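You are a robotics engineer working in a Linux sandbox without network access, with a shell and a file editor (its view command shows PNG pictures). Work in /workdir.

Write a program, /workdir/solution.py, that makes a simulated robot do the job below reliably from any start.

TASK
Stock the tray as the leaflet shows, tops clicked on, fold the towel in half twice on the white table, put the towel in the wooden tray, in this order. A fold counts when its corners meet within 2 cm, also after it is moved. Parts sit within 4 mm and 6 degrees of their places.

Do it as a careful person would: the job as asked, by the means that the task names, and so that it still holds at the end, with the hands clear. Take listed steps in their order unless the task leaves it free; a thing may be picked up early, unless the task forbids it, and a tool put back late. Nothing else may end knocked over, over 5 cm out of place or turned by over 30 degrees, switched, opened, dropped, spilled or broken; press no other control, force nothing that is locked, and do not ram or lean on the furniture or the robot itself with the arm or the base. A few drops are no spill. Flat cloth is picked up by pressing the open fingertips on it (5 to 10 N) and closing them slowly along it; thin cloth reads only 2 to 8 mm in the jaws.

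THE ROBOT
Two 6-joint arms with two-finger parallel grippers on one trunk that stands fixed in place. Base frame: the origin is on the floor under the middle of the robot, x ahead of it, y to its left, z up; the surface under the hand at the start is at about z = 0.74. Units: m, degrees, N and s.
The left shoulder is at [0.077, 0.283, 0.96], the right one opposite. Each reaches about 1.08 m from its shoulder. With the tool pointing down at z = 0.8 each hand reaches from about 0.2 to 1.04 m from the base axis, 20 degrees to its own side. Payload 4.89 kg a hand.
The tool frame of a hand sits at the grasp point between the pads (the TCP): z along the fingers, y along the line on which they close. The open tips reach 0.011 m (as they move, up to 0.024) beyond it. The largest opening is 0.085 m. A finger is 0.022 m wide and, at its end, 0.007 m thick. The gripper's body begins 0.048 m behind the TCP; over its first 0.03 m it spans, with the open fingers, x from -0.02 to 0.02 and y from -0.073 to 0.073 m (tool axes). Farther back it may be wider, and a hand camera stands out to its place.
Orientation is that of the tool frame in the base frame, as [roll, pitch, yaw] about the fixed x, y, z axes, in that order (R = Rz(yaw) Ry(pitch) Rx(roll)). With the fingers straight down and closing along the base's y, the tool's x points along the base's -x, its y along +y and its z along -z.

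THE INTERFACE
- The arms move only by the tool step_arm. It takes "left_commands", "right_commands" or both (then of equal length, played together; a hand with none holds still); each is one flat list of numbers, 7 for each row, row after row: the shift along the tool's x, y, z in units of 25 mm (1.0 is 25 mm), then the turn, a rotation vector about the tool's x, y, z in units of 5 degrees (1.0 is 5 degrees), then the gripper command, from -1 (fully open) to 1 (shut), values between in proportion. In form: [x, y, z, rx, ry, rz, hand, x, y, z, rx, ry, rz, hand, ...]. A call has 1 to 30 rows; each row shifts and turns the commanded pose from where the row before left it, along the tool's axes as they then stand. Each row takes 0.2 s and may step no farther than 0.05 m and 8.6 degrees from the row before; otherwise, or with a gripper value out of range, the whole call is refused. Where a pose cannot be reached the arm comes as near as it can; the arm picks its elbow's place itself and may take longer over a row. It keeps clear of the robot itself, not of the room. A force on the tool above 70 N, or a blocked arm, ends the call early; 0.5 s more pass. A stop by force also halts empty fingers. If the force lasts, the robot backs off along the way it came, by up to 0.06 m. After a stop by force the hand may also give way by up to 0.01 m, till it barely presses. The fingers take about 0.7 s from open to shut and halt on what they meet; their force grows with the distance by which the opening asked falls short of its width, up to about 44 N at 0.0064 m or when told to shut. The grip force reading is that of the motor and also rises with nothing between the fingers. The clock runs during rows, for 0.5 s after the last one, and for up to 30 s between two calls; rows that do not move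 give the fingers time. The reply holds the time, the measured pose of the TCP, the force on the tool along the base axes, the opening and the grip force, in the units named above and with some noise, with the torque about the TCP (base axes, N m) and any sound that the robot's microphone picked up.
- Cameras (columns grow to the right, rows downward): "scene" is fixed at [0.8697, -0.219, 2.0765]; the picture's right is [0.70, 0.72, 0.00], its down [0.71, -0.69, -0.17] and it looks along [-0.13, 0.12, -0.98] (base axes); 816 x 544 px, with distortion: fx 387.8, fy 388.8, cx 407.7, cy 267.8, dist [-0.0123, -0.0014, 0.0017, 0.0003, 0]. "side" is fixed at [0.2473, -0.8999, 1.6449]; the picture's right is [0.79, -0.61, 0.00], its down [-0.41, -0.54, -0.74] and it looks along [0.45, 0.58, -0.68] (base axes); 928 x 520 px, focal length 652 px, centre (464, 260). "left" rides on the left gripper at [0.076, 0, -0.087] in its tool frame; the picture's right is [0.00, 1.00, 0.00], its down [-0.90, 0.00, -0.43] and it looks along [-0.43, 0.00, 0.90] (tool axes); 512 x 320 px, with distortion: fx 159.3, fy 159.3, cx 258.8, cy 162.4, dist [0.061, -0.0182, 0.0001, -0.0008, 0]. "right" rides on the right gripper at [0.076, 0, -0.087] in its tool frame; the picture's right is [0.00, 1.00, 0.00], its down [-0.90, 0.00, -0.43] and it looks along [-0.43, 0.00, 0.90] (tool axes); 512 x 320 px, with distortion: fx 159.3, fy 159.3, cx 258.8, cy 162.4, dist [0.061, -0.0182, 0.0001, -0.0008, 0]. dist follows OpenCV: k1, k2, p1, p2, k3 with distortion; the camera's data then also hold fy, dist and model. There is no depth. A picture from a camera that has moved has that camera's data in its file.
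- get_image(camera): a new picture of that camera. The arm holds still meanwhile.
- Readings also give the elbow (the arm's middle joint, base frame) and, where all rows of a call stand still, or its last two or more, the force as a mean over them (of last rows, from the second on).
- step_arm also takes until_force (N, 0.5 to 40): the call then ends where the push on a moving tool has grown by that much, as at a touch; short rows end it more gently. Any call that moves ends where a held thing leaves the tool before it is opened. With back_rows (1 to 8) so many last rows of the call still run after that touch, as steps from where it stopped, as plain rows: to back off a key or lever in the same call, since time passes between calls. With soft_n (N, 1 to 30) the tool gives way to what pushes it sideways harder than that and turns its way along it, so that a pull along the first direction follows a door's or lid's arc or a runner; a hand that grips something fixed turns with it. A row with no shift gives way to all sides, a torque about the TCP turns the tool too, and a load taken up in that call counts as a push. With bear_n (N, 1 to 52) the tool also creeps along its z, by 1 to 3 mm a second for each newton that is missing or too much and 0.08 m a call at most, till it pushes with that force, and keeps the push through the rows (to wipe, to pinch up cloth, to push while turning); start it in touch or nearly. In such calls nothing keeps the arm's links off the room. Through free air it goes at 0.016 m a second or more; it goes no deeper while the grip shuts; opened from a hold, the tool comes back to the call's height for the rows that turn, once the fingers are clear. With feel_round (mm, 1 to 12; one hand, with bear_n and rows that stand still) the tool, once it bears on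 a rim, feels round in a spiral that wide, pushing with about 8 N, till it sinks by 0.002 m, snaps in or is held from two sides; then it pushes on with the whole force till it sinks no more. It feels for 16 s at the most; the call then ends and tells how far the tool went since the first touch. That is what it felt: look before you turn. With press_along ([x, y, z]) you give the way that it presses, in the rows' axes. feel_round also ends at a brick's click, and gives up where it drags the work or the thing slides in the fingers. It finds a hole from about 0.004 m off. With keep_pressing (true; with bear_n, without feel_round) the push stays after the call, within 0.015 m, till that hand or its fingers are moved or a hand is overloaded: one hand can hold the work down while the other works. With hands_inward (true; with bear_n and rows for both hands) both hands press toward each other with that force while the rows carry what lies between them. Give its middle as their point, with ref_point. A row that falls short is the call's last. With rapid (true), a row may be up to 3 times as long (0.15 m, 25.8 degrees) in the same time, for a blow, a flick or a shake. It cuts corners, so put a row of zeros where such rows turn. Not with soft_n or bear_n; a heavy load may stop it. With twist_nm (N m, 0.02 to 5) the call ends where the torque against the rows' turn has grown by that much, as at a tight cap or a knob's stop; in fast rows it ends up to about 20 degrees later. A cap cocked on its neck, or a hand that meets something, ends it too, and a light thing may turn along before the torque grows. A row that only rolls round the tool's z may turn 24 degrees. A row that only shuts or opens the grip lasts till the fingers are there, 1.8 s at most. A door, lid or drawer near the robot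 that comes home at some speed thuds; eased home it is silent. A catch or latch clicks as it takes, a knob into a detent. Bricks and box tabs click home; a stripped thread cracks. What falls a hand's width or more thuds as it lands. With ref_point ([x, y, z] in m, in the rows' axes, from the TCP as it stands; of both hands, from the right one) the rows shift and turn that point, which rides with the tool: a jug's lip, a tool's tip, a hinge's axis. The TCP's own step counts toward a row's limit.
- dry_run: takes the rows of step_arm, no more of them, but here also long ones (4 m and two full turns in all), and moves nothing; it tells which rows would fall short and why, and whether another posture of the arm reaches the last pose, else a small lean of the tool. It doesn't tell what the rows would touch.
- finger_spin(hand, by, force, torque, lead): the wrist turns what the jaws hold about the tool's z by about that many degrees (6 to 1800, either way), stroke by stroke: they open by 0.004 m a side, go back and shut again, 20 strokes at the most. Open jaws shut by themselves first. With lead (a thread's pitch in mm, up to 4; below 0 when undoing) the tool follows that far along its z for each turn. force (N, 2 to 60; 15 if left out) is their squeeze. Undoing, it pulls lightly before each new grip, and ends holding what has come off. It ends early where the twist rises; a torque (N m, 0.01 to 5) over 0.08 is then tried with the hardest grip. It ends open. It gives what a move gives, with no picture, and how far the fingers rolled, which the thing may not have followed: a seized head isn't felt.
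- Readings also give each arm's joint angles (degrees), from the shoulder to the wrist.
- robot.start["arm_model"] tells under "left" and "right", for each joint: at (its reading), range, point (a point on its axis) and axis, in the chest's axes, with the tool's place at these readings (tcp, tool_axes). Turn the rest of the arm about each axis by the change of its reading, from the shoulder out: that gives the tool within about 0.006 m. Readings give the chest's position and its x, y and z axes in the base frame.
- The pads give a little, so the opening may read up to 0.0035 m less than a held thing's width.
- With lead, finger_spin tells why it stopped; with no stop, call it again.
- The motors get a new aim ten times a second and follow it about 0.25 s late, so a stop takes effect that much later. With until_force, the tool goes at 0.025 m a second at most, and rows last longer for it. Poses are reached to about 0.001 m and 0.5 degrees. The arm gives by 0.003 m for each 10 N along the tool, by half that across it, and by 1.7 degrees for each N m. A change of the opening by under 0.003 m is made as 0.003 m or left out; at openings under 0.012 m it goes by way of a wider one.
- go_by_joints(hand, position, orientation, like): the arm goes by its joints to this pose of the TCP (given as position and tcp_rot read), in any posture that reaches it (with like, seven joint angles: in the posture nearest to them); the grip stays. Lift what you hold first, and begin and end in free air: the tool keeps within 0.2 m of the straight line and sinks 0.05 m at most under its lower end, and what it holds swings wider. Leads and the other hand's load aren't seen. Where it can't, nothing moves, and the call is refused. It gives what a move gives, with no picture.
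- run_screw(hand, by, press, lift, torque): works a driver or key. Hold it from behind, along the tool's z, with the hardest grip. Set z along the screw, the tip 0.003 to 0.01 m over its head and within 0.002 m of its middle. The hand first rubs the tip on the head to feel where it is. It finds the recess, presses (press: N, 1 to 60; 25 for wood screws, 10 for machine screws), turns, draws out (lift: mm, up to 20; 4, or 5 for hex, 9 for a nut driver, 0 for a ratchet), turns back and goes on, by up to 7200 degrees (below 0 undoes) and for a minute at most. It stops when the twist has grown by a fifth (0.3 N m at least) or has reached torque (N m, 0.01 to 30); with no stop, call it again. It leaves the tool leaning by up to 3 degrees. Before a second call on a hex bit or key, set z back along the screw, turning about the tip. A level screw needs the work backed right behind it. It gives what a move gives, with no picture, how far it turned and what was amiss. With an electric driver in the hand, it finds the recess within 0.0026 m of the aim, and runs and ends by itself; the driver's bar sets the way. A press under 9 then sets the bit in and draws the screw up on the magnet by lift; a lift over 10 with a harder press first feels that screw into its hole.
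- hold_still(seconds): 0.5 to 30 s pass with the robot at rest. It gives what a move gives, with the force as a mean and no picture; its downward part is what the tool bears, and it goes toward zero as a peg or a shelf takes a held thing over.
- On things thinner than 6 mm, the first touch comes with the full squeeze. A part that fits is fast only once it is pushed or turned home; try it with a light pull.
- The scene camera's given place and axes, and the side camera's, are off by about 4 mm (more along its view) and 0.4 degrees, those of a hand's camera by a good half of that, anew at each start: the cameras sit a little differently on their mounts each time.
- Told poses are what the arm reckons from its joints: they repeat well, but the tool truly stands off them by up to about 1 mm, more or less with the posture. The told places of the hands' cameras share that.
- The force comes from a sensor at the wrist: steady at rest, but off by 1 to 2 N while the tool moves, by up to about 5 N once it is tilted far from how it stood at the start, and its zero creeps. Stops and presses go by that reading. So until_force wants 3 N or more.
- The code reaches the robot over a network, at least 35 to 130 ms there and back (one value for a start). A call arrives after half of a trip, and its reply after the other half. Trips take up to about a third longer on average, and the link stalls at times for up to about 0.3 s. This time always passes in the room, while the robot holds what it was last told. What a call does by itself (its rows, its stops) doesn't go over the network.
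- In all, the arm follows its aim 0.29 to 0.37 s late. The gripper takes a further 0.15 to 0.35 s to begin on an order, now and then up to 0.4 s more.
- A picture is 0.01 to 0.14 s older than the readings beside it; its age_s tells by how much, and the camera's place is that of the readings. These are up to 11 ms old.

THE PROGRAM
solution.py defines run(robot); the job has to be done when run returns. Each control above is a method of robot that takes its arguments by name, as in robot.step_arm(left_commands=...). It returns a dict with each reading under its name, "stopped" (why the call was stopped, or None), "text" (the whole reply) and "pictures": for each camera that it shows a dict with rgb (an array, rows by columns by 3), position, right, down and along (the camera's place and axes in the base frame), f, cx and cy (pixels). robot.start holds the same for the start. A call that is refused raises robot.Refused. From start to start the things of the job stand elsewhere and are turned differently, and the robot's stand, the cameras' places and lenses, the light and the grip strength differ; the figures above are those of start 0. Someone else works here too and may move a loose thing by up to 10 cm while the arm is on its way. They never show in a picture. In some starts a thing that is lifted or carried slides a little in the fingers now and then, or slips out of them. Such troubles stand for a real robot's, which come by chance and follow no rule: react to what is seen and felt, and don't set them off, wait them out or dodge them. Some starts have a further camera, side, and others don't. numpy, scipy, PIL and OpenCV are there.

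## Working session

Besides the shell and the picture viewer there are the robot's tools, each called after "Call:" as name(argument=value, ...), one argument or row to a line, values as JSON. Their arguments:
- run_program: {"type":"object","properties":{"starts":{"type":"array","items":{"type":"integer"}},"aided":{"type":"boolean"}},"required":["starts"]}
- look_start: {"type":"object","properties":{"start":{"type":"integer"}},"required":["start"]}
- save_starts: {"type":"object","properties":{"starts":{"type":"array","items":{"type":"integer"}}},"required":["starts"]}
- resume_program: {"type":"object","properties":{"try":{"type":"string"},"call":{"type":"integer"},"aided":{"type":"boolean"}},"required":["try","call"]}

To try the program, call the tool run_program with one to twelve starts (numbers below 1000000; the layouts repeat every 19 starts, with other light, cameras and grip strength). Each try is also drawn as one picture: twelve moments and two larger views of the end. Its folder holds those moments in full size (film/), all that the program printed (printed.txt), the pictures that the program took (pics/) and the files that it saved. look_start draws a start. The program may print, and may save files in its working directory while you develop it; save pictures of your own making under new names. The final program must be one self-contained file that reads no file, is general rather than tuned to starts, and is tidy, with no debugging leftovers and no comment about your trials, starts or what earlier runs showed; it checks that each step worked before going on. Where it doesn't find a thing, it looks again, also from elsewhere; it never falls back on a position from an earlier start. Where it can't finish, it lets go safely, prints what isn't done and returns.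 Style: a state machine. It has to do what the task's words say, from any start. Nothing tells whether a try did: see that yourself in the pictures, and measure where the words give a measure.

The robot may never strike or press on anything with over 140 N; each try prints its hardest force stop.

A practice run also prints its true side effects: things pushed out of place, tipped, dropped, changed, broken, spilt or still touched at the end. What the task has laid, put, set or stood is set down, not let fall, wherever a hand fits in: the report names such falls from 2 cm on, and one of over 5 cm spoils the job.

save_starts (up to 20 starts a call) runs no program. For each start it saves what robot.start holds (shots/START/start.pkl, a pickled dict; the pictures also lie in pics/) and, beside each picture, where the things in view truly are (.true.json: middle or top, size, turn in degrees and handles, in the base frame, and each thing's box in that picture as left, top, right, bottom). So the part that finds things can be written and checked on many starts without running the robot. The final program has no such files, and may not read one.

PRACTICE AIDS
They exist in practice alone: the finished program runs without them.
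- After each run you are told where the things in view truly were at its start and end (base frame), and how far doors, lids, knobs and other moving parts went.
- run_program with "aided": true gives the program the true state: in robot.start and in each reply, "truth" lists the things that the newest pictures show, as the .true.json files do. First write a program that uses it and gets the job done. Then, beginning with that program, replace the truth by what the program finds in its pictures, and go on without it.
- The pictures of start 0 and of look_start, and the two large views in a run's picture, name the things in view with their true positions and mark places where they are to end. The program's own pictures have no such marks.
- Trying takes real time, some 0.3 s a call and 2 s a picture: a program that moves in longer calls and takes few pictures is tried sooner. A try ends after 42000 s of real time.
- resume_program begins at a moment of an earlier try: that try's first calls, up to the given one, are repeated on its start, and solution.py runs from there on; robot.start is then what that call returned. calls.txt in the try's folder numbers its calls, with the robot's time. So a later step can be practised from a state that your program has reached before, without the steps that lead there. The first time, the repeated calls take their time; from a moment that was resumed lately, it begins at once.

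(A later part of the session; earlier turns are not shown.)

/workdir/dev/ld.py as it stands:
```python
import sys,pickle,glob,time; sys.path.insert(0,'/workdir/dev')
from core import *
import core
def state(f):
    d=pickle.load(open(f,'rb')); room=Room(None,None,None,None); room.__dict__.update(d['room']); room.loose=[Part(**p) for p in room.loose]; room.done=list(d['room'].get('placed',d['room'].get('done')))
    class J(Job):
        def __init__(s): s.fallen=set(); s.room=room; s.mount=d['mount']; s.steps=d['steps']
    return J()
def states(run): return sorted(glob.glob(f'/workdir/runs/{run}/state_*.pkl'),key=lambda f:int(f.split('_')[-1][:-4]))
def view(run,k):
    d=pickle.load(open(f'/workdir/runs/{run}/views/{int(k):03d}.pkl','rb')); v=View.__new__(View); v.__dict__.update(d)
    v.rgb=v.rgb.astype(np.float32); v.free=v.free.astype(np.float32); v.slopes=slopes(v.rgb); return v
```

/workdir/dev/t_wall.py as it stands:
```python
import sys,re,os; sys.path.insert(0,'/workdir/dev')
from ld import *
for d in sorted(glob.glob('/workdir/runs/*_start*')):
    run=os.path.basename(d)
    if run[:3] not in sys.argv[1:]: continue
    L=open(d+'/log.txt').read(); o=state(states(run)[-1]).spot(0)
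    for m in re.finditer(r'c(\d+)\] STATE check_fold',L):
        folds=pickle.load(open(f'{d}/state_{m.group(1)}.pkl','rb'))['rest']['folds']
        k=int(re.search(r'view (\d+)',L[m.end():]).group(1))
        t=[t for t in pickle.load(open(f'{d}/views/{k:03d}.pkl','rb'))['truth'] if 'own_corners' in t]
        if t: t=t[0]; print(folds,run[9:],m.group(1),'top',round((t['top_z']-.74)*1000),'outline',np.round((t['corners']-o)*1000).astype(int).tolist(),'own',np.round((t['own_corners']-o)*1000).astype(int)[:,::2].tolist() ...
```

```bash
cd /workdir; cat dev/r.py; cat dev/hooks.py; python dev/t_wall.py 027 2>&1 | tail -40
```

```text
PATIENCE = 14; _LIMIT[0] = 10800; _LAB = 1550
_SC = [(.016, [(.005, .019)]), (.020, [(.004, .015)]), (.020, [(.005, .011)]), (.024, [(.003, .013)]), (.020, [(.008, .012), (.004, .016)])]
_PA = [('P0', .002, ((.54, .75, 75), (.15, .42, 60))), ('P1', -.007, ((.54, .75, 75), (.15, .42, 60))), ('P2', -.003, ((.48, .77, 75), (.26, .62, 66), (.1, .41, 58), (.03, .23, 52)))]
_K = [0, 0]
_take_edge, _fold_over = Job.take_edge, Job.fold_over
def take_edge(self):
    global OVERHANG, _PATH
    if not _K[0]: _K[:] = [int(self.room.tray[0] * 1e5) % 5 + 1, int(self.room.tray[1] * 1e5) % 3]
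    lab = not self.folds and self.rig.reply['time'] < _LAB - 50
    v = _K[0] % 5 if lab else 1
    OVERHANG, _PATH = (_SC[v][0], .022, .022), _SC[v][1]
    _K[0] += 1; log('VARIANT', v, 'folds', self.folds)
    return _take_edge(self)
def scoop(self, lines):
    stages, face = self.approach(lines), -0.005
    def stage(ahead, height, opening=OPEN): return self.stage(ahead, height, self.dip, opening)
    if self.both(*stages[:3], openings=dict.fromkeys(HANDS, OPEN), rest=1) or self.both(stages[3], stage(face - 0.008, -0.033), pace=0.3):
        raise Trouble("the hands did not get under the table's edge")
    if self.both(stage(face, -0.033), pace=0.05, until_force=4):
        face -= 0.006
        self.both(stage(face, -0.033))
    self.both(stage(face, 0.007), *(stage(*p) for p in _PATH), pace=0.15)
    self.view('left'); self.view('right')
    if _towel() is not None: log('  OPENSCOOP', str(_i(_towel() - self.spot(0))).replace(' ', ''))
    widths = np.r_[np.linspace(OPEN, 0, 8)[1:], 0, 0]
    self.rig.play({hand: [stage(*_PATH[-1], w)[hand] for w in (OPEN, *widths[:-1])] for hand in HANDS}, dict.fromkeys(HANDS, widths))
    log('  scoop', all(self.holds(hand) for hand in HANDS), [_mm(self.rig.width(h)) for h in HANDS])
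    _truth(self)
    return all(self.holds(hand) for hand in HANDS)
def fold_over(self):
    if self.folds or self.rig.reply['time'] > _LAB: return _fold_over(self)
    log('STATE lab')
    half, places = SIZES[self.folds][0] / 2 - 0.015, self.near_places()
    held = {hand: Cloth(self.view(hand), at(self.tip(hand), places[hand][2])).beyond(SIDE[hand], self.tip(hand), self.corners[hand].pattern[::-1]) for hand in HANDS}
    depth, across = np.mean(list(held.values()), axis=0)
    self.lag = {hand: held[hand][0] - depth for hand in HANDS}
    skew, lines = np.degrees(2 * self.lag["right"] / (self.lines["left"] - self.lines["right"])), self.lines
    self.skew, self.turns = skew, 0
    self.draw_back()
    for _ in range(2):
        under, neat = self.near_corners({hand: Cloth(self.view(hand), places[hand]) for hand in HANDS})
        if not neat: break
        left, right = (under[hand].point for hand in HANDS)
        ahead, self.skew = (left[0] + right[0]) / 2 - self.spot(0)[0], bearing(left - right) - 90
        aside = (left[1] + right[1]) / 2 + (DRAPED - ahead) * np.radians(self.skew) - across - np.mean(list(self.lines.values()))
        self.lines = {hand: y + aside for hand, y in self.lines.items()}
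        name, creep, path = _PA[_K[1] % 3]; _K[1] += 1
        stages = [self.stage(ahead + depth + creep + more * half, height * half, dip, foot=ahead + half) for more, height, dip in (*path, (0, .014 / half, self.dip))]
        self.carry(*stages, pace=0.3, rest=1)
        self.view('left'); self.view('right'); log('  DESCENT', name, self.rig.robot.n)
        self.carry(*stages[-2::-1], pace=0.5)
        self.skew, self.lines = skew, lines
        self.draw_back()
    return self.leave_flat
Job.take_edge, Job.fold_over, Job.scoop = take_edge, fold_over, scoop


# ======== development hooks
import time as _time, pickle as _pickle, functools as _ft, os as _os, traceback as _tb
_LOG = open('log.txt', 'w'); _T0 = _time.time(); _J = []; _N = [0]; _LIMIT = [4200]
def log(*a):
    print(f'[{_time.time()-_T0:.0f}|{_J[0].rig.reply["time"] if _J else 0:.0f}|c{_N[0]}]', *a, file=_LOG, flush=True)
def _mm(v): return np.round(np.array(v) * 1000, 1).tolist()
class _Robot:
    def __init__(s, r): s.r = r; s.start = r.start; s.truth = r.start.get('truth'); s.n = 0
    def __getattr__(s, k):
        f = getattr(s.r, k)
        def g(**kw):
            if _time.time() - _T0 > _LIMIT[0]: raise TimeoutError('dev time limit')
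            r = f(**kw); _N[0] += 1
            if k == 'get_image':
                s.truth = r.get('truth'); s.n += 1
                return r
            if k == 'dry_run':
                log('    dry_run', r['text'][:150]); return r
            extra = [l[:170] for l in r['text'].split('\n') if not l.startswith(('left_', 'right_', 'chest', 'time')) and 'joints allow' not in l and 'as was asked' not in l]
            opts = {a: b for a, b in kw.items() if 'commands' not in a and a != 'press_along'}
            hs = [h for h in HANDS if h + '_commands' in kw] or HANDS
            log('   ', k, len(kw.get(hs[0] + '_commands', [])) // 7, opts or '', *[f"{h[0].upper()} {_mm(r[h+'_position'])} F{r[h+'_contact_force']} w{r[h+'_width']*1000:.1f}" for h in hs], extra or '')
            return r
        return g
    Refused = property(lambda s: s.r.Refused)
def _wrap(cls, name, after=None):
    f = getattr(cls, name)
    @_ft.wraps(f)
    def g(self, *a, **k):
        if after is None: log('STATE', name, getattr(self, 'steps', [])[:1])
        try: r = f(self, *a, **k)
        except Trouble as t:
            log('TROUBLE in', name, t); raise
        if after: after(self, r, *a, **k)
        return r
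    setattr(cls, name, g)
_TN = {'oil': 'oil cruet', 'vinegar': 'vinegar cruet', 'salt': 'salt shaker', 'pepper': 'pepper shaker', 'top': 'shaker top', 'pourer': 'pourer'}
def _err(self, part):
    T = [t for t in (self.rig.robot.truth or []) if t['name'] == _TN[part.name] and 'centre' in t]
    if not T: return ''
    c = part.point(part.kind.shape.height / 2); t = min(T, key=lambda t: np.linalg.norm(c - t['centre']))
    return f"err {_mm(c - t['centre'])} tilt {t['tilt']}"
def _save_view(self, v, camera):
    k = self.rig.robot.n
    st = dict(v.__dict__); st['rgb'] = v.rgb.astype(np.uint8); st['free'] = v.free > 0; del st['slopes']
    st.update(camera=camera, poses={h: self.rig.pose(h) for h in HANDS}, widths={h: self.rig.width(h) for h in HANDS}, truth=self.rig.robot.truth)
    _os.makedirs('views', exist_ok=True); _pickle.dump(st, open(f'views/{k:03d}.pkl', 'wb')); log('    view', k, camera)
_wrap(Worker, 'view', _save_view)
_wrap(Worker, 'examine', lambda s, r, hand, part, *a, **k: log('  examine', hand, part.name, r, _mm(part.foot), f'dir {bearing(part.axes[:,2]):.0f} score {part.score:.2f}', _err(s, part)))
_wrap(Worker, 'lower', lambda s, r, *a, **k: log('  lower', _mm(r)))
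_wrap(Stocker, 'inventory', lambda s, r, views: log('  inventory', [(p.name, _mm(p.foot[:2]), round(float(p.score), 2)) for p in s.room.loose], 'tray', np.round(s.room.tray, 4), 'table', np.round(s.room.table, 4), {k: _mm(m) for k, m in s.mount.items()}))
def _towel():
    for t in _J[0].rig.robot.truth or []:
        if t['name'] == 'towel' and 'own_corners' in t: return np.array(t['own_corners'])
def _i(v): return np.round(np.array(v) * 1000).astype(int).tolist()
def _near(p):
    c = _towel()
    if c is None: return ''
    k = np.linalg.norm(c - p, axis=1).argmin(); return f'c{k} err {_i(p - c[k])}'
_wrap(Cloth, 'corner', lambda s, r, o: log('  corner', o, _i(r.point), r.pattern, 'flaw', r.flaw, _near(r.point)))
_wrap(Cloth, 'uppermost', lambda s, r, o, n, p: log('  uppermost', o, _i(r.point), _i(r.pattern), 'flaw', r.flaw, _near(r.point)))
_wrap(Cloth, 'stacked', lambda s, r, o: log('  stacked', o, _i(r.point), _i(r.pattern), 'flaw', r.flaw, _near(r.point)))
_wrap(Cloth, 'flattened', lambda s, r, o, n, p: log('  flattened', o, _i(r), 'near', _i(n), _near(r)))
_wrap(Cloth, 'beyond', lambda s, r, *a: log('  beyond', _i(r)))
_wrap(ClothWorker, 'stretch', lambda s, r, most: log('  stretch', _i(r)))
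_wrap(ClothWorker, 'pinch', lambda s, r, hand, p, *a: log('  pinch', hand, r, _i(p), _mm(s.rig.width(hand))))
_wrap(ClothWorker, 'scoop', lambda s, r, l: log('  scoop', r, [_mm(s.rig.width(h)) for h in HANDS]))
_le = lowest_end
def lowest_end(views, top):
    r = _le(views, top)
    if len(views) > 1: log('  lowest_end', r[0] is not None and (_i(r[0]), _i(top[2] - r[0][2]), _near(r[0])), _i(r[1]))
    return r
def _truth(self, *a):
    if not self.rig.robot.start.get('truth') and not _os.environ.get('PICS'): return
    for cam in ('scene', 'side'):
        if cam in self.rig.robot.start['pictures']:
            self.view(cam); c = _towel()
            if c is not None: break
    if c is None: return log('  TRUE none')
    hs = []
    for h in HANDS:
        if self.holds(h):
            d = c - self.tip(h); k = np.linalg.norm(d, axis=1).argmin(); hs.append(f'{h[0].upper()}:c{k}{_i(d[k] @ self.rig.pose(h)[1])}')
    log('  TRUE', str(_i(c - self.spot(0))).replace(' ', ''), *hs)
_TOWEL = 'hang take_tip lay_diagonal take_flap spread leave_flat take_edge lay_out fold_over turn_round stow finish uncover'.split()
for _n in STATES:
    if _n in _TOWEL: _wrap(Job, _n, _truth)
    _wrap(Job, _n)
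def _dump(job, name):
    room = dict(job.room.__dict__); room['loose'] = [p.__dict__ for p in room['loose']]; 
    rest = {k: v for k, v in job.__dict__.items() if k in ('fallen', 'grips', 'lines', 'holder', 'rounds', 'turns', 'folds', 'points', 'stack', 'neat', 'lag', 'skew', 'unrolled', 'dip', 'pinches', 'missed')}
    cs = {k: {h: c.__dict__ for h, c in getattr(job, k).items()} for k in ('corners', 'under', 'laid')}
    _pickle.dump(dict(room=room, mount=job.mount, steps=job.steps, opening=job.rig.opening, rest=rest, cs=cs), open(name, 'wb'))
def _load(job, name):
    d = _pickle.load(open(name, 'rb')); job.room = Room(None, None, None, None); job.room.__dict__.update(d['room'])
    job.room.loose = [Part(**p) for p in job.room.loose]
    job.mount, job.steps, job.rig.opening = d['mount'], d['steps'], d['opening']
    job.__dict__.update(d.get('rest', {}))
    for k, v in d.get('cs', {}).items(): setattr(job, k, {h: Corner(**c) for h, c in v.items()})
def _dumping(name):
    f = getattr(Job, name)
    @_ft.wraps(f)
    def g(self):
        _dump(self, f'state_{_N[0]}.pkl'); return f(self)
    setattr(Job, name, g)
for _n in 'choose survey gather hang lay_diagonal spread take_edge lay_out check_fold turn_round stow'.split(): _dumping(_n)
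def run(robot):
    job = Job(_Robot(robot)); _J.append(job)
    try: job.run()
    except Exception:
        log(_tb.format_exc()); print(_tb.format_exc()[-300:])
def _resume(robot, file, state, patience=1, prep=None):
    global _T0; _T0 = _time.time()
    global PATIENCE
    PATIENCE = patience
    job = Job(_Robot(robot)); _J.append(job); _load(job, '/workdir/runs/' + file)
    job.rig.opening = {h: job.rig.width(h) if job.rig.width(h) > 0.012 else 0.0 for h in HANDS}
    if prep: prep(job)
    job.overview = getattr(job, state)
    try: job.run()
    except Exception:
        log(_tb.format_exc()); print(_tb.format_exc()[-300:])
def _auto(robot, cases, patience=1, prep=None):
    """cases: (run, call, state); picks the one whose time fits"""
    def when(run, call): return float(open(f'/workdir/runs/{run}/calls.txt').read().split('\n')[call - 1].split()[1])
    run, call, state = min(cases, key=lambda c: abs(when(*c[:2]) - robot.start['time']))
    _resume(robot, f'{run}/state_{call}.pkl', state, patience, prep)
0 39 873 top 25 outline [[54, 151, 1], [87, -117, 1], [272, -122, 1], [276, 175, 19]] own [[103, 24], [54, 1], [88, 1], [87, 1]]
0 42 869 top 14 outline [[38, -139, 1], [261, -153, 1], [277, 145, 1], [59, 154, 14]] own [[59, 14], [40, 8], [38, 1], [62, 11]]
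1 42 913 top 18 outline [[13, 108, 4], [16, -116, 4], [159, -117, 11], [165, 106, 10]] own [[19, 1], [23, 13], [13, 4], [21, 3]]
0 43 790 top 11 outline [[46, 151, 1], [40, -144, 1], [260, -150, 1], [266, 149, 1]] own [[46, 1], [40, 1], [39, 5], [45, 3]]
1 43 834 top 17 outline [[6, -95, 1], [153, -106, 8], [170, 114, 14], [26, 127, 3]] own [[26, 3], [20, 3], [24, 9], [28, 1]]
0 44 874 top 19 outline [[51, 153, 4], [54, -137, 6], [257, -143, 19], [274, 154, 1]] own [[56, 1], [51, 1], [54, 6], [51, 4]]
1 44 918 top 22 outline [[22, 102, 1], [27, -122, 1], [174, -116, 9], [165, 107, 12]] own [[18, 4], [20, 6], [21, 8], [22, 1]]
0 46 859 top 11 outline [[58, 135, 1], [64, -158, 2], [284, -156, 1], [276, 144, 1]] own [[64, 2], [58, 4], [58, 1], [62, 1]]
1 46 912 top 18 outline [[23, 109, 4], [20, -112, 1], [168, -113, 6], [170, 109, 7]] own [[25, 6], [25, 1], [24, 2], [23, 4]]
0 51 777 top 20 outline [[74, 145, 1], [66, -146, 2], [284, -151, 2], [277, 146, 1]] own [[87, 10], [66, 9], [66, 2], [74, 1]]
0 54 870 top 17 outline [[62, 144, 1], [60, -148, 1], [278, -152, 1], [273, 147, 14]] own [[58, 1], [80, 17], [60, 1], [62, 1]]
1 54 916 top 18 outline [[12, 94, 4], [25, -129, 1], [168, -122, 11], [160, 100, 12]] own [[15, 1], [27, 18], [12, 4], [14, 3]]
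0 56 852 top 20 outline [[63, 156, 1], [58, -136, 20], [273, -144, 12], [283, 154, 3]] own [[58, 20], [62, 2], [63, 1], [64, 11]]
1 56 896 top 18 outline [[11, 96, 1], [16, -120, 1], [161, -118, 7], [154, 106, 7]] own [[22, 6], [11, 1], [17, 3], [27, 7]]
```

```bash
cd /workdir; cp -r dev/src dev/src_old11; cat dev/src/c_parts.py dev/src/d_room.py
```

```text
# ---------------------------------------------------------------- the parts

DARK, PLAIN, SHINY = range(3)


class Shape:
    """A turned part, in mm. profile: rows of height, radius and the look from there on.
    marks: circles on it, as x, y, height, radius and 1 if they are darker inside, -1 if lighter, else 0.
    shade: the height below which its outline is unclear while it stands."""

    def __init__(self, profile, marks=(), shade=0):
        self.z, self.r = np.array(profile, float).T[:2] / 1000
        self.looks, self.height, self.shade = [row[2] for row in profile], self.z[-1], shade / 1000
        rims = [(0, 0, z, r, look == DARK, False) for z, r, look in profile]
        rows = []
        for x, y, z, r, sign, mark in rims + [(*m, True) for m in marks]:
            out = circle(int(4 + r) * (1 + mark))
            rows.append(np.c_[(out * r + [x, y, z]) / 1000, np.cross(UP, out), out * sign, np.full(len(out), mark)])
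        self.circles = np.vstack(rows)

    def flanks(self, eye):
        """The silhouette lines seen from eye, and the streaks of light between them on metal."""
        rows = []
        for z0, z1, r0, r1, look in zip(self.z, self.z[1:], self.r, self.r[1:], self.looks):
            if z1 - z0 < 0.003:
                continue
            count, slope = int((z1 - z0) / 0.004) + 1, (r1 - r0) / (z1 - z0)
            z = z0 + (z1 - z0) * (np.arange(count) + 0.5) / count
            r = r0 + slope * (z - z0)
            cosine = (r - slope * (z - eye[2])) / (np.hypot(*eye[:2]) + 1e-9)
            for share in (-1, -0.45, -0.15, 0.15, 0.45, 1) if look == SHINY else (-1, 1):
                a = np.arctan2(eye[1], eye[0]) + share * np.arccos(np.clip(cosine, -1, 1))
                out = np.c_[np.cos(a), np.sin(a), 0 * a]
                row = np.c_[out[:, :2] * r[:, None], z, out * slope + UP, out * (look == DARK), np.full(count, abs(share) < 1)]
                rows.append(row[np.abs(cosine) < 1])
        return rows

    def outline(self, foot, axes, view):
        """The silhouette and the marks that the part shows to this view."""
        eye = (view.position - foot) @ axes
        rows = np.vstack([self.circles] + self.flanks(eye))
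        rows = rows[rows[:, 2] >= self.shade * (axes[2, 2] > 0.9)]
        steps = np.arange(-0.081, 0.082, 0.002)
        way = rows[:, None, :3] + unit(eye - rows[:, :3])[:, None] * steps[:, None]
        inside = np.hypot(way[..., 0], way[..., 1]) < np.interp(way[..., 2], self.z, self.r, 0, 0) - 0.0003
        rows = rows[~(inside & ((steps > 0) | (rows[:, 9:] == 0))).any(axis=1)]
        return foot + rows[:, :3] @ axes.T, rows[:, 3:6] @ axes.T, rows[:, 6:9] @ axes.T


@dataclass
class Kind:
    shape: Shape
    count: int
    telling: float      # the height on it of what shows best from above
    tips: float         # the height of the fingertips when it is taken standing
    width: float        # what the jaws then read
    sure: float         # the agreement from which on it counts as seen


CRUET = Shape([(0, 20, DARK), (31, 20, PLAIN), (54, 20, DARK), (63, 19.7, DARK), (73, 18, DARK), (85, 10.5, DARK), (102, 10.5, DARK)],
              [(0, 0, 102, 7.2, 1)], shade=54)
SALT = Shape([(0, 20, PLAIN), (51, 20, PLAIN), (51.1, 16.8, PLAIN), (60, 16.8, PLAIN)], [(0, 0, 60, 13.6, 1), (0, 0, 60, 17, -1)])
PEPPER = Shape([(0, 20, DARK), (25, 20, DARK), (51, 20, DARK), (51.1, 16.8, DARK), (60, 16.8, DARK)], shade=25)
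TOP = Shape([(0, 21, PLAIN), (12, 21, PLAIN), (17, 15.5, PLAIN)], [(x, y, 17, 1.5, 1) for x, y, _ in 8.2 * circle(6)] + [(0, 0, 0, 17.4, 0)])
POURER = Shape([(0, 6.8, DARK), (12, 7, DARK), (12.1, 11.5, SHINY), (21, 11, PLAIN), (21.1, 4, SHINY), (52, 2.2, PLAIN)],
               [(0, 0, 12, 7, 1)])
KINDS = {"oil": Kind(CRUET, 1, 0.068, 0.044, 0.04, 0.4), "vinegar": Kind(CRUET, 1, 0.068, 0.044, 0.04, 0.4),
         "pepper": Kind(PEPPER, 1, 0.048, 0.03, 0.04, 0.35), "top": Kind(TOP, 2, 0.015, 0.003, 0.042, 0.35),
         "salt": Kind(SALT, 1, 0.06, 0.03, 0.04, 0.26), "pourer": Kind(POURER, 2, 0.006, 0.002, 0.022, 0.42)}
TINTS = {"oil": "oil", "vinegar": "vinegar", "pepper": "black", "pourer": "black"}


@dataclass(eq=False)
class Part:
    name: str
    foot: np.ndarray
    axes: np.ndarray
    score: float = 0.0

    @property
    def kind(self):
        return KINDS[self.name]

    @property
    def upright(self):
        return self.axes[2, 2] > 0.9

    @property
    def lying(self):
        return abs(self.axes[2, 2]) < 0.5

    def point(self, along):
        return self.foot + along * self.axes[:, 2]

    def middle(self):
        return self.point(0.016 if self.name == "pourer" else self.kind.shape.height / 2)

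    def moved(self, pose, to):
        """The part as it is once the hand that holds it has gone from one pose to another."""
        R = to[1] @ pose[1].T
        return Part(self.name, to[0] + R @ (self.foot - pose[0]), R @ self.axes)

    def slices(self):
        shape = self.kind.shape
        z = np.union1d(shape.z, np.arange(0, shape.height, 0.012))
        return np.c_[self.foot + z[:, None] * self.axes[:, 2], np.interp(z, shape.z, shape.r)]

    def posts(self):
        """Upright cylinders (x, y, radius, top) that hold the part."""
        x, y, z, r = self.slices().T
        return np.c_[x, y, r, z + r * np.hypot(*self.axes[:2, 2])]

    def spheres(self):
        """Small spheres on the part's skin."""
        rim = circle(6) @ self.axes.T
        return np.vstack([np.c_[s[:3] + max(s[3] - 0.004, 0) * rim, np.full(6, 0.004)] for s in self.slices()])


def resting(name, ground, fallen=False, step=10):
    """The poses (foot, axes) in which such a part may rest over a point of the ground; fallen: also on its side or head."""
    def lying(lean, height, along, step):
        turns = [turn(UP, yaw) @ turn(LEFT, lean) for yaw in range(0, 360, step)]
        return [(ground + height * UP - along * axes[:, 2], axes) for axes in turns]

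    if name == "pourer":
        return lying(94, 0.0117, 0.006, step)
    if name == "top":
        return [(ground, turn(UP, yaw)) for yaw in range(0, 60, 10)] + [(ground + TOP.height * UP, turn(LEFT, 180))] * fallen
    return [(ground, np.eye(3))] + lying(90, 0.02, KINDS[name].shape.height / 2, 4) * fallen


def best_pose(views, name, poses, shifts):
    """The part in the best of these poses, each tried at all shifts."""
    shape = KINDS[name].shape
    scores = np.array([np.mean([view.agreement(shape.outline(*pose, view), shifts) for view in views], 0) for pose in poses])
    i, k = np.unravel_index(scores.argmax(), scores.shape)
    return Part(name, poses[i][0] + shifts[k], poses[i][1], scores[i, k])


def fit_part(views, name, poses, reach):
    """The part that fits the views best within reach of these poses, slid and turned on the level."""
    if name in TINTS and name != "pourer" and len(poses) > 1:
        plain, views = views, [view.tinted(TINTS[name]) for view in views]
        part = best_pose(views, name, poses, square(reach, 0.002))
        if part.upright:
            return fit_part(plain, name, [(part.foot, part.axes)], 0.006)
        poses, reach = [(part.foot, part.axes)] * 2, 0.002
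    part = best_pose(views, name, poses, square(reach, 0.0012))
    for reach, spread in ((0.0016, 7), (0.0006, 2.5)):
        pivot = part.point(0.007) if name == "pourer" else part.middle()
        turns = [turn(UP, a) for a in (np.linspace(-spread, spread, 5) if len(poses) > 1 else [0])]
        part = best_pose(views, name, [(pivot + T @ (part.foot - pivot), T @ part.axes) for T in turns], square(reach, reach / 3))
    return part


def likeness(name, chart, view, lying=False):
    """For each cell, how much it looks as if such a part were there, and whether the view sees it."""
    colours, seen = chart.draw(view, TABLE_Z + (0.012 if name == "pourer" else 0.02 if lying else KINDS[name].telling))
    if name == "salt" and lying:
        score = 2 * chart.around(ramp(np.linalg.norm(slopes(colours * 200), axis=-1), 2, 8), 0.033)
        score *= ramp(chart.around(ramp(np.ptp(colours, axis=2), 0.2, 0.1) * ramp(colours.min(axis=2), 0.3, 0.5), 0.036), 0.75, 0.95)
    elif name in ("salt", "top"):
        gy, gx = np.moveaxis(slopes(colours * 200), -1, 0)
        x, y = np.moveaxis(chart.kernel(0.024), -1, 0)
        band, a = (np.hypot(x, y) > 0.011) & (np.hypot(x, y) < (0.02 if name == "salt" else 0.023)), 2 * np.arctan2(y, x)
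        score = sum(cv2.filter2D(np.float32(d / (gx ** 2 + gy ** 2 + 4)), -1, np.float32(k * band / band.sum()))
                    for d, k in ((gx ** 2 - gy ** 2, np.cos(a)), (2 * gx * gy, np.sin(a))))
        score *= chart.around(ramp(colours.min(axis=2), 0.3, 0.5), 0.016)
    else:
        tint = tints(colours)[TINTS[name]]
        radius = 0.0055 if name == "pourer" else 0.015
        score = chart.around(tint, radius) - chart.around(tint, radius + 0.016, radius + 0.007)
    return score, ramp(chart.around(seen, 0.025), 0.8, 1)


def blend(chart, views, measure):
    """The mean of measure(view) -> (values, seen) over the views, the steep ones counting most."""
    total, weights = 0, 0.1
    for view in views:
        values, seen = measure(view)
        slant = np.linalg.norm(chart.xy - view.position[:2], axis=-1) / (view.position[2] - TABLE_Z)
        weight = seen * np.exp(-(slant / 0.9) ** 2)
        total, weights = total + weight * values, weights + weight
    return total / weights


def candidates(name, chart, views, allowed, ground, fallen):
    """The likeliest places of such a part, each fitted to the two views that see it most steeply."""
    found = []
    for lying in {False, fallen and name not in ("pourer", "top")}:
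        likely = blend(chart, views, lambda view: likeness(name, chart, view, lying))
        for level, xy in chart.peaks(np.where(allowed, likely, -1), KINDS[name].count + 3, 0.03):
            seeing = sorted((v for v in views if v.sees(at(xy, 0.77) + 0.02 * circle(6)).all()), key=lambda v: apart(v.position, xy))
            if seeing and level > 0.15:
                reach = 0.004 if name == "pourer" else 0.034 if lying else 0.012
                part = fit_part(seeing[:2], name, resting(name, ground(xy), lying or fallen and name == "top", 20), reach)
                found.append((part.score + 0.6 * min(level, 0.3 if fallen else 1) - 0.15 * lying, part))
    best = []
    for _, part in sorted(found, key=lambda f: -f[0]):
        if chart.read(allowed, part.middle()) > 0 and all(apart(part.middle(), other.middle()) > 0.015 for other in best):
            best.append(part)
    return best


def towel_mask(chart, views, z):
    """Where the checked cloth lies."""
    def checks(view):
        colours, seen = chart.draw(view, z)
        red = np.uint8(redness(colours) > 0.062)
        return cv2.morphologyEx(red, cv2.MORPH_CLOSE, chart.disc(0.025)), ramp(chart.around(seen, 0.015), 0.8, 1)

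    mask = cv2.morphologyEx(np.uint8(blend(chart, views, checks) > 0.45), cv2.MORPH_OPEN, chart.disc(0.008))
    count, labels, stats, _ = cv2.connectedComponentsWithStats(mask)
    return labels == 1 + stats[1:, cv2.CC_STAT_AREA].argmax() if count > 1 else mask > 0


# ---------------------------------------------------------------- keeping clear of things

PARKED = {"left": (np.array([0.36, 0.42, 1.15]), tool(10)), "right": (np.array([0.36, -0.5, 1.15]), tool(-20))}
SEAT = {"pourer": 0.09, "top": 0.051}       # the height of its foot over that of its bearer
STRAY, SPOUT, PLUG = 0.1, 0.0065, 0.014


@dataclass
class Grasp:
    pose: tuple
    width: float        # what the jaws read once they hold the part
    opening: float      # their opening on the way there


def box_gap(points, place, size, top):
    d = np.abs((points - at(place, TABLE_Z)) @ turn(UP, place[2])) - [*size / 2, top - TABLE_Z]
    return np.linalg.norm(np.maximum(d, 0), axis=-1) + np.minimum(d.max(axis=-1), 0)


def post_gap(points, posts):
    """The distance of each point to the nearest upright cylinder (rows of x, y, radius, top)."""
    side = np.hypot(points[:, :1] - posts[:, 0], points[:, 1:2] - posts[:, 1]) - posts[:, 2]
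    over = points[:, 2:3] - posts[:, 3]
    gap = np.hypot(np.maximum(side, 0), np.maximum(over, 0)) + np.minimum(np.maximum(side, over), 0)
    return gap.min(axis=1, initial=1.0)


def halfway(start, goal):
    """The orientation halfway between two poses, by the short way round and by the long one."""
    half = sweep([start, goal], 2)[0][1]
    return half, turn(UP, 180) @ half


class Room:
    """What is known to stand where, and the poses and ways that keep clear of it."""

    def __init__(self, table, tray, holder, leaflet):
        self.table, self.tray, self.holder, self.leaflet = table, tray, holder, leaflet
        self.loose, self.done, self.towel = [], [], np.zeros((0, 4))

    def well(self, k, z=TRAY_FLOOR):
        return at(self.tray, z) + turn(UP, self.tray[2]) @ WELLS[k]

    def hollow(self):
        return at(self.tray, TRAY_FLOOR) + turn(UP, self.tray[2]) @ HOLLOW_MIDDLE

    def seated(self, step):
        """The part of a step as it stands in its place."""
        name, well = step
        return Part(name, self.well(well) + SEAT.get(name, 0) * UP, np.eye(3))

    def bare(self, view):
        """The view without the leaflet's pictures and the parts that are stocked."""
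        along, across, _ = square(1, 0.1).T
        view.cover(at(self.leaflet, TABLE_Z) + np.c_[0.078 * along - 0.028, 0.22 * across, 0.135 * (along + 1)] @ turn(UP, self.leaflet[2]).T)
        for step in self.done:
            view.hide(self.seated(step).slices() + [0, 0, 0, 0.004])
        return view

    def posts(self, target=None, towel=True, wary=0.0):
        """The posts of all parts but the target, and of the towel. wary: how far loose parts may have strayed."""
        loose = [part.posts() + [0, 0, wary, 0] for part in self.loose if part is not target]
        return np.vstack(loose + [self.seated(step).posts() for step in self.done] + [self.towel[:len(self.towel) * towel]])

    def in_hollow(self, points):
        """How far each point lies inside the walls of the tray's compartment."""
        local = (points - self.hollow()) @ turn(UP, self.tray[2])
        return (HOLLOW / 2 - np.abs(local[..., :2])).min(axis=-1)

    def floor(self, points):
        return np.where(self.in_hollow(points) > 0, TRAY_FLOOR, TABLE_Z)

    def ground(self, xy):
        return at(xy, self.floor(at(xy, 0)))

    def fixed_gap(self, points):
        """The distance of each point to the tray's sides, the holder, the leaflet and the walls."""
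        back, across, up = ((points - at(self.leaflet, TABLE_Z)) @ turn(UP, self.leaflet[2])).T
        sides, inside = np.c_[0.485 * up - 0.875 * (back + 0.1), np.abs(across) - 0.215, up - 0.27], self.in_hollow(points)
        tray = np.where(inside > 0, np.hypot(inside, np.maximum(points[:, 2] - TRAY_TOP, 0)), box_gap(points, self.tray, TRAY, TRAY_TOP))
        return np.min([tray, box_gap(points, self.holder, HOLDER, TABLE_Z + 0.02),
                       np.linalg.norm(np.maximum(sides, 0), axis=1) + np.minimum(sides.max(axis=1), 0),
                       self.table[0] + 0.35 - points[:, 0], self.table[1] + 0.68 - points[:, 1]], axis=0)

    def free_gap(self, points):
        """The distance of each point to all that stands or lies on the table, and to the table's edges."""
        return np.min([self.fixed_gap(points), post_gap(points, self.posts()), (TABLE / 2 - np.abs(points[:, :2] - self.table)).min(axis=1)], axis=0)

    def gap(self, spheres, **options):
        """The least distance of these spheres to anything."""
        gaps = np.minimum(self.fixed_gap(spheres[:, :3]), post_gap(spheres[:, :3], self.posts(**options))) - spheres[:, 3]
        return min(gaps.min(), 10 * (spheres[:, 2] - spheres[:, 3] - self.floor(spheres[:, :3])).min())

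    def clearance(self, hand, poses, spheres, bend=16, **options):
        """The least gap of the arm and these spheres of its hand over the poses; below 0 if one is out of reach."""
        postures = [posture(hand, pose, bend) for pose in poses]
        if None in postures or np.abs(np.diff([roll for roll, _ in postures])).max(initial=0) > 90:
            return -1.0
        swept = np.vstack([np.vstack([arm_spheres(hand, pose), carried(spheres, pose)]) for pose in poses])
        return min(self.gap(swept, **options), between(swept, whole_arm(OTHER[hand], PARKED[OTHER[hand]])) - 0.05)

    def way(self, hand, start, goal, spheres):
        """Poses that lead from start to goal over whatever is in the way."""
        tried = []
        for rise, half in product(np.arange(0, 0.36, 0.02), halfway(start, goal)):
            a, b = (within(hand, (at(p, max(p[2], min(start[0][2], goal[0][2]) + rise)), R)) for p, R in (start, goal))
            way = [a, within(hand, ((a[0] + b[0]) / 2, half)), b]
            gap = self.clearance(hand, sweep(way, int(2 * length(way)) + 2), spheres, 6, wary=STRAY)
            if gap > 0.012:
                return way + [goal]
            tried.append((gap, way + [goal]))
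        gap, way = max(tried, key=lambda t: t[0])
        if gap < -0.02:
            raise Trouble(f"no clear way for the {hand} hand")
        return way

    def toll(self, hand, chart):
        """How unwelcome each cell is to a load: for what it would be lifted over, near the table's edges, and where the arm is ill at ease."""
        points, posts = chart.points(TABLE_Z + 0.01).reshape(-1, 3), self.posts()
        side = np.hypot(points[:, :1] - posts[:, 0], points[:, 1:2] - posts[:, 1]) - posts[:, 2]
        lift = (ramp(side - np.maximum(posts[:, 3] - 0.8, 0), 0.055, 0.04) * (posts[:, 3] - TABLE_Z)).max(axis=1, initial=0)
        lift += 0.026 * ramp(self.fixed_gap(points), 0.055, 0.04) + 0.25 * ramp(self.fixed_gap(points + 0.15 * UP), 0.1, 0.07)
        inside = (TABLE / 2 - np.abs(points[:, :2] - self.table)).min(axis=1)
        reach = np.linalg.norm(points[:, :2] - [0.06, 0.42 * SIDE[hand]], axis=1)
        awkward = 40 * ramp(reach, 0.88, 0.92) + 30 * ramp(points[:, 1] - self.table[1], 0.47, 0.56)
        return (1 + 200 * lift) * (1 + 2 * ramp(inside, 0.17, 0.06)) + 150 * ramp(inside, 0.052, 0.025) + awkward

    def skimming(self, hand, pose, spheres, margin):
        """The least height at which a pose keeps this margin, with the load a little above the ground; inf if there is none."""
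        p, R = pose
        least = self.floor(p) + 0.01 - (spheres[:, :3] @ R[2] - spheres[:, 3]).min()
        margin = min(margin, abs(self.clearance(hand, [(at(p, least + 0.12), R)], spheres, 6)) / 2)
        return next((z for z in least + np.arange(0, 0.25, 0.005) if self.clearance(hand, [(at(p, z), R)], spheres, 6) > margin), np.inf)

    def low_way(self, hand, start, goal, spheres):
        """The way for a load: low over the table, and round things rather than over them."""
        chart = Chart(self.table - TABLE / 2, self.table + TABLE / 2, 0.01)
        places = chart.route(self.toll(hand, chart), start[0], goal[0])
        for half in halfway(start, goal):
            turns = Slerp([0, 0.5, 1], Rotation.from_matrix([start[1], half, goal[1]]))(np.linspace(0, 1, len(places))).as_matrix()
            level = [(at(xy, 0), R) for xy, R in zip(places, turns)]
            level = level[:1] + sweep(level, int(3 * length(level)) + 2)
            z = np.array([self.skimming(hand, pose, spheres, min(0.002 + 0.25 * apart(pose[0], start[0]), 0.012)) for pose in level])
            z[[0, -1]] = np.maximum(z[[0, -1]], [start[0][2], goal[0][2]])
            if np.isfinite(z).all():
                steps = np.abs(np.arange(len(z)) - np.arange(len(z))[:, None])
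                way = [raised(pose, height) for pose, height in zip(level, (z - 0.02 * np.maximum(steps - 1, 0)).max(axis=1))]
                if self.clearance(hand, way, spheres, 6) > 0:
                    return way + [goal]
        return self.way(hand, start, goal, spheres)

    def lookout(self, hand, point, like, opening, distance=0.125):
        """A pose near the orientation like whose camera sees the point from as straight above as may be."""
        out, spheres, options = azimuth(hand, point), hand_spheres(opening), []
        for R in [like] + [turn(heading(out - 90), lean) @ tool(out + yaw) for lean in (0, 15, 30, 45) for yaw in range(-150, 151, 30)]:
            for slant in (0, 12, 24, 36, 48):
                sight = turn(heading(out - 90), slant) @ -UP
                across, down, along = CAMERA_AXES @ R.T @ sight
                if abs(across) < 0.7 * along and -0.65 * along < down < -0.1 * along:
                    options += [(2 * slant + 0.2 * angle_between(R, like) + 400 * more, (point - (distance + more) * sight - R @ CAMERA, R))
                                for more in (0, 0.02, 0.04, 0.06, 0.08, 0.1, 0.14)]
        for _, pose in sorted(options, key=lambda o: o[0]):
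            if self.clearance(hand, [pose], spheres, 22, wary=STRAY) > 0.014:
                return pose
        raise Trouble(f"no place for the {hand} hand to look from")

    def grasp(self, hand, part, options):
        """Of the options (cost, pose, width), the grasp with the best mix of cost and room; None if none is safe."""
        for play in (0.018, 0.01, 0.007):
            scored = []
            for cost, pose, width in options:
                spheres = hand_spheres(width + play)
                gap = self.clearance(hand, [pose, raised(pose, 0.1)], spheres, target=part, towel=False)
                body = carried(spheres[18:], pose)
                if gap > 0.002 and (post_gap(body[:, :3], part.posts()) - body[:, 3]).min() > 0.003:
                    cloth = (post_gap(carried(spheres, pose)[:, :3], self.towel) - spheres[:, 3]).min()
                    scored.append((cost + 4000 * max(0.015 - gap, 0) + 1500 * max(0.01 - cloth, 0), Grasp(pose, width, width + play)))
            if scored:
                return min(scored, key=lambda s: s[0])[1]
        return None

    def plain_grasp(self, hand, part, like, pitches=(0, 12, -12, 25, -25, 38, 50)):
        """A grasp across the part, with as little lean as may be."""
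        kind, floor = part.kind, self.floor(part.middle())
        yaws = bearing(part.axes[:, 2]) + np.array([0, 180]) if part.lying else np.arange(0, 360, 15)
        if part.name == "pourer":
            holds = [(cost, part.point(along), kind.tips, width)
                     for cost, along, width in ((0, 0.0165, kind.width), (20, 0.009, kind.width), (30, -0.003, PLUG), (40, 0.035, SPOUT))]
        else:
            holds = [(0, part.point(0.035), 0.008, kind.width) if part.lying else (0, part.foot, kind.tips, kind.width)]
        options = [(cost + abs(pitch), pinching(point, floor + tips, yaw, pitch, width), width)
                   for cost, point, tips, width in holds for yaw in yaws for pitch in pitches]
        return self.grasp(hand, part, [(cost + 0.1 * angle_between(pose[1], like), pose, width) for cost, pose, width in options])

    def final_grasp(self, part):
        """The grasp with which the right hand can fit the part; None if there is none."""
        if not part.lying:
            return self.plain_grasp("right", part, tool(70), [0]) if part.upright else None
        along, tips, width = (0.035, 0.0015, SPOUT) if part.name == "pourer" else (0.038, 0.007, part.kind.width)
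        pose = pinching(part.point(along), self.floor(part.middle()) + tips, bearing(part.axes[:, 2]), -45, width)
        return self.grasp("right", part, [(0, pose, width)])


def pinching(point, tips, yaw, pitch, width):
    """The pose whose fingertips end at height tips, their lower corner at the point if they lean."""
    R = tool(yaw, pitch)
    corner = 0.008 * np.clip(pitch / 30, -1, 1)
    drop = abs((0.011 * np.sign(pitch) - corner) * np.sin(np.radians(pitch)))
    return at(point, tips + drop) - R @ [corner, 0, tip_reach(width)], R
```

```bash
cd /workdir; python dev/flow.py 027 2>&1 | cut -c1-900; cat dev/ed.py; cat dev/rng.sh; cat dev/ld.py
```

```text
start39  G303 htsht D340 F346 S356 L366 E370 O390 L416 E420 O440 L466 E470 O490 L515 E519 O539 L565 E569 O596 L622 E626 O646 L672 E676 O696 L721 E725 O752 L778 E782 O802 L826 E830 O857 FOLD864 ck !meet | G877 htsht D915 F921 S931 !away !away !away |ht D948 F954 S964 !away !away !away |ht D981 F987 S997 
start42  G306 htsht D344 F350 S360 L370 E374 O394 L420 E424 O444 L470 E474 O502 L526 E530 O551 L576 E580 O601 L627 E631 O652 L676 E680 O701 L727 E731 O751 L777 E781 O802 L828 E832 O853 FOLD860 ck TURN872 E877 O897 FOLD904 ck E916 STOW936 ct942 FIN946 
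start43  G280 htshttsht D346 F352 S362 L382 E386 O413 L439 E443 O463 !away !away |ht D478 F484 S494 L504 E508 O528 |ht D563 F569 S579 L589 E593 O620 L644 E648 O668 L694 E698 O725 L750 E754 O774 FOLD781 ck TURN793 E798 O818 FOLD825 ck E837 STOW857 ct863 FIN867 
start44  G271 htshtsht D325 F331 S341 L361 E365 O399 L423 E427 O447 L472 E476 O496 L522 E526 O546 L572 E576 O596 L622 E626 O646 L672 E676 O703 L729 E733 O753 L777 E781 O808 L834 E838 O858 FOLD865 ck TURN877 E882 O902 FOLD909 ck E921 STOW941 ct947 FIN951 
start46  G298 htshtshttsht D379 F385 S395 L405 E409 O431 L456 E460 O482 L506 E510 O539 L565 E569 O591 L615 E619 O641 L667 E671 O693 L717 E721 O743 L767 E771 O793 L817 E821 O843 FOLD850 ck TURN862 E867 O896 FOLD903 ck E915 STOW937 ct943 FIN947 
start50  G287 htsht D325 F331 S341 !short !short |ht D359 F365 S375 L395 E399 O426 L452 E456 O483 L509 E513 O533 L557 E561 O581 L606 E610 O630 |ht D665 F671 S681 L691 E695 E724 E746 E768 !flat !flat | G772 htsht D809 shtsht D843 F849 S859 L879 E883 
start51  G305 htshtsht D357 F363 S373 !short !short |ht D391 F397 !third !third |ht D426 F432 !third !third |ht D460 F466 !third !third |ht D495 F501 !third !third |ht D529 F535 S545 !short !short |ht D573 F579 S589 !away !away |ht D604 F610 !third !third |ht D638 F644 S654 !tuck !tuck |ht D689 !away !away |ht D704 F710 S720 L730 E734 O761 FOLD768 ck !meet | G781 hts!away |ht
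start52 
start53  G311 htsht D348 F354 S364 L374 E378 O398 L424 E428 E450 O477 L485 E489 O516 L541 E545 !slide !slide | G577 htsht D615 F621 S631 L651 E655 E691 O725 L733 E737 O764 L790 E794 O814 L840 E844 E873 E902 O922 L930 E934 !flat !flat | G938 h!fell !fell | G949 htsht D987 F993 S1003 L1023 E1027 E1049 E1071 E1093 !flat !flat | G1097 ht
start54  G290 htsht D330 F336 S346 !short !short |ht D374 F380 S390 L410 E414 O436 L460 E464 O486 L511 E515 O537 L563 E567 O589 L615 E619 O648 L673 E677 O699 L725 E729 O751 L776 E780 O802 L828 E832 O854 FOLD861 ck TURN873 E878 O900 FOLD907 ck E919 STOW941 ct947 FIN951 
start55  G302 htshtshtsht D369 F375 S385 L395 E399 O421 L446 E450 O472 L498 E502 O524 L548 E552 O574 L599 E603 O625 L651 E655 O677 L703 E707 E731 E755 E779 !flat !flat | G783 htsht D820 F826 S836 L846 E850 !slide !slide | G882 htshtshtsht D949 
start56  G316 htsht D354 F360 S370 L380 E384 O418 L442 E446 O466 L491 E495 O515 L541 E545 O565 L590 E594 O614 L639 E643 !edge !edge | G647 htshtshtshtsht D729 F735 S745 L755 E759 O779 L805 E809 O836 FOLD843 ck TURN855 E860 O880 FOLD887 ck E899 STOW933 ct939 !tray | G944 htsht D981 
def _p(f): return '/workdir/dev/src/'+(f if f.endswith('.py') else f+'.py')
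def sub(f,a,b,n=1):
    p=_p(f); s=open(p).read(); assert s.count(a)>=1,(f,a); open(p,'w').write(s.replace(a,b) if n==0 else s.replace(a,b,n))
def cut(f,a,b,new):
    """replaces from the start of a to the start of b (None: end of file)"""
    p=_p(f); s=open(p).read(); i=s.index(a); j=len(s) if b is None else s.index(b,i+1); open(p,'w').write(s[:i]+new+s[j:])
#!/bin/bash
# rng.sh RUN A B [width]
awk -F'|c' -v A=$2 -v B=$3 '{split($2,a,"]"); if (a[1]>=A && a[1]<=B) print}' /workdir/runs/$1/log.txt | sed -E "s/'(stops so far|hardest press)[^']*',? ?//g; s/ \[\]$//; s/^\[[0-9]+\|/[/; s/ +/ /g" | cut -c1-${4:-200}
import sys,pickle,glob,time; sys.path.insert(0,'/workdir/dev')
from core import *
import core
def state(f):
    d=pickle.load(open(f,'rb')); room=Room(None,None,None,None); room.__dict__.update(d['room']); room.loose=[Part(**p) for p in room.loose]; room.done=list(d['room'].get('placed',d['room'].get('done')))
    class J(Job):
        def __init__(s): s.fallen=set(); s.room=room; s.mount=d['mount']; s.steps=d['steps']
    return J()
def states(run): return sorted(glob.glob(f'/workdir/runs/{run}/state_*.pkl'),key=lambda f:int(f.split('_')[-1][:-4]))
def view(run,k):
    d=pickle.load(open(f'/workdir/runs/{run}/views/{int(k):03d}.pkl','rb')); v=View.__new__(View); v.__dict__.update(d)
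    v.rgb=v.rgb.astype(np.float32); v.free=v.free.astype(np.float32); v.slopes=slopes(v.rgb); return v
```

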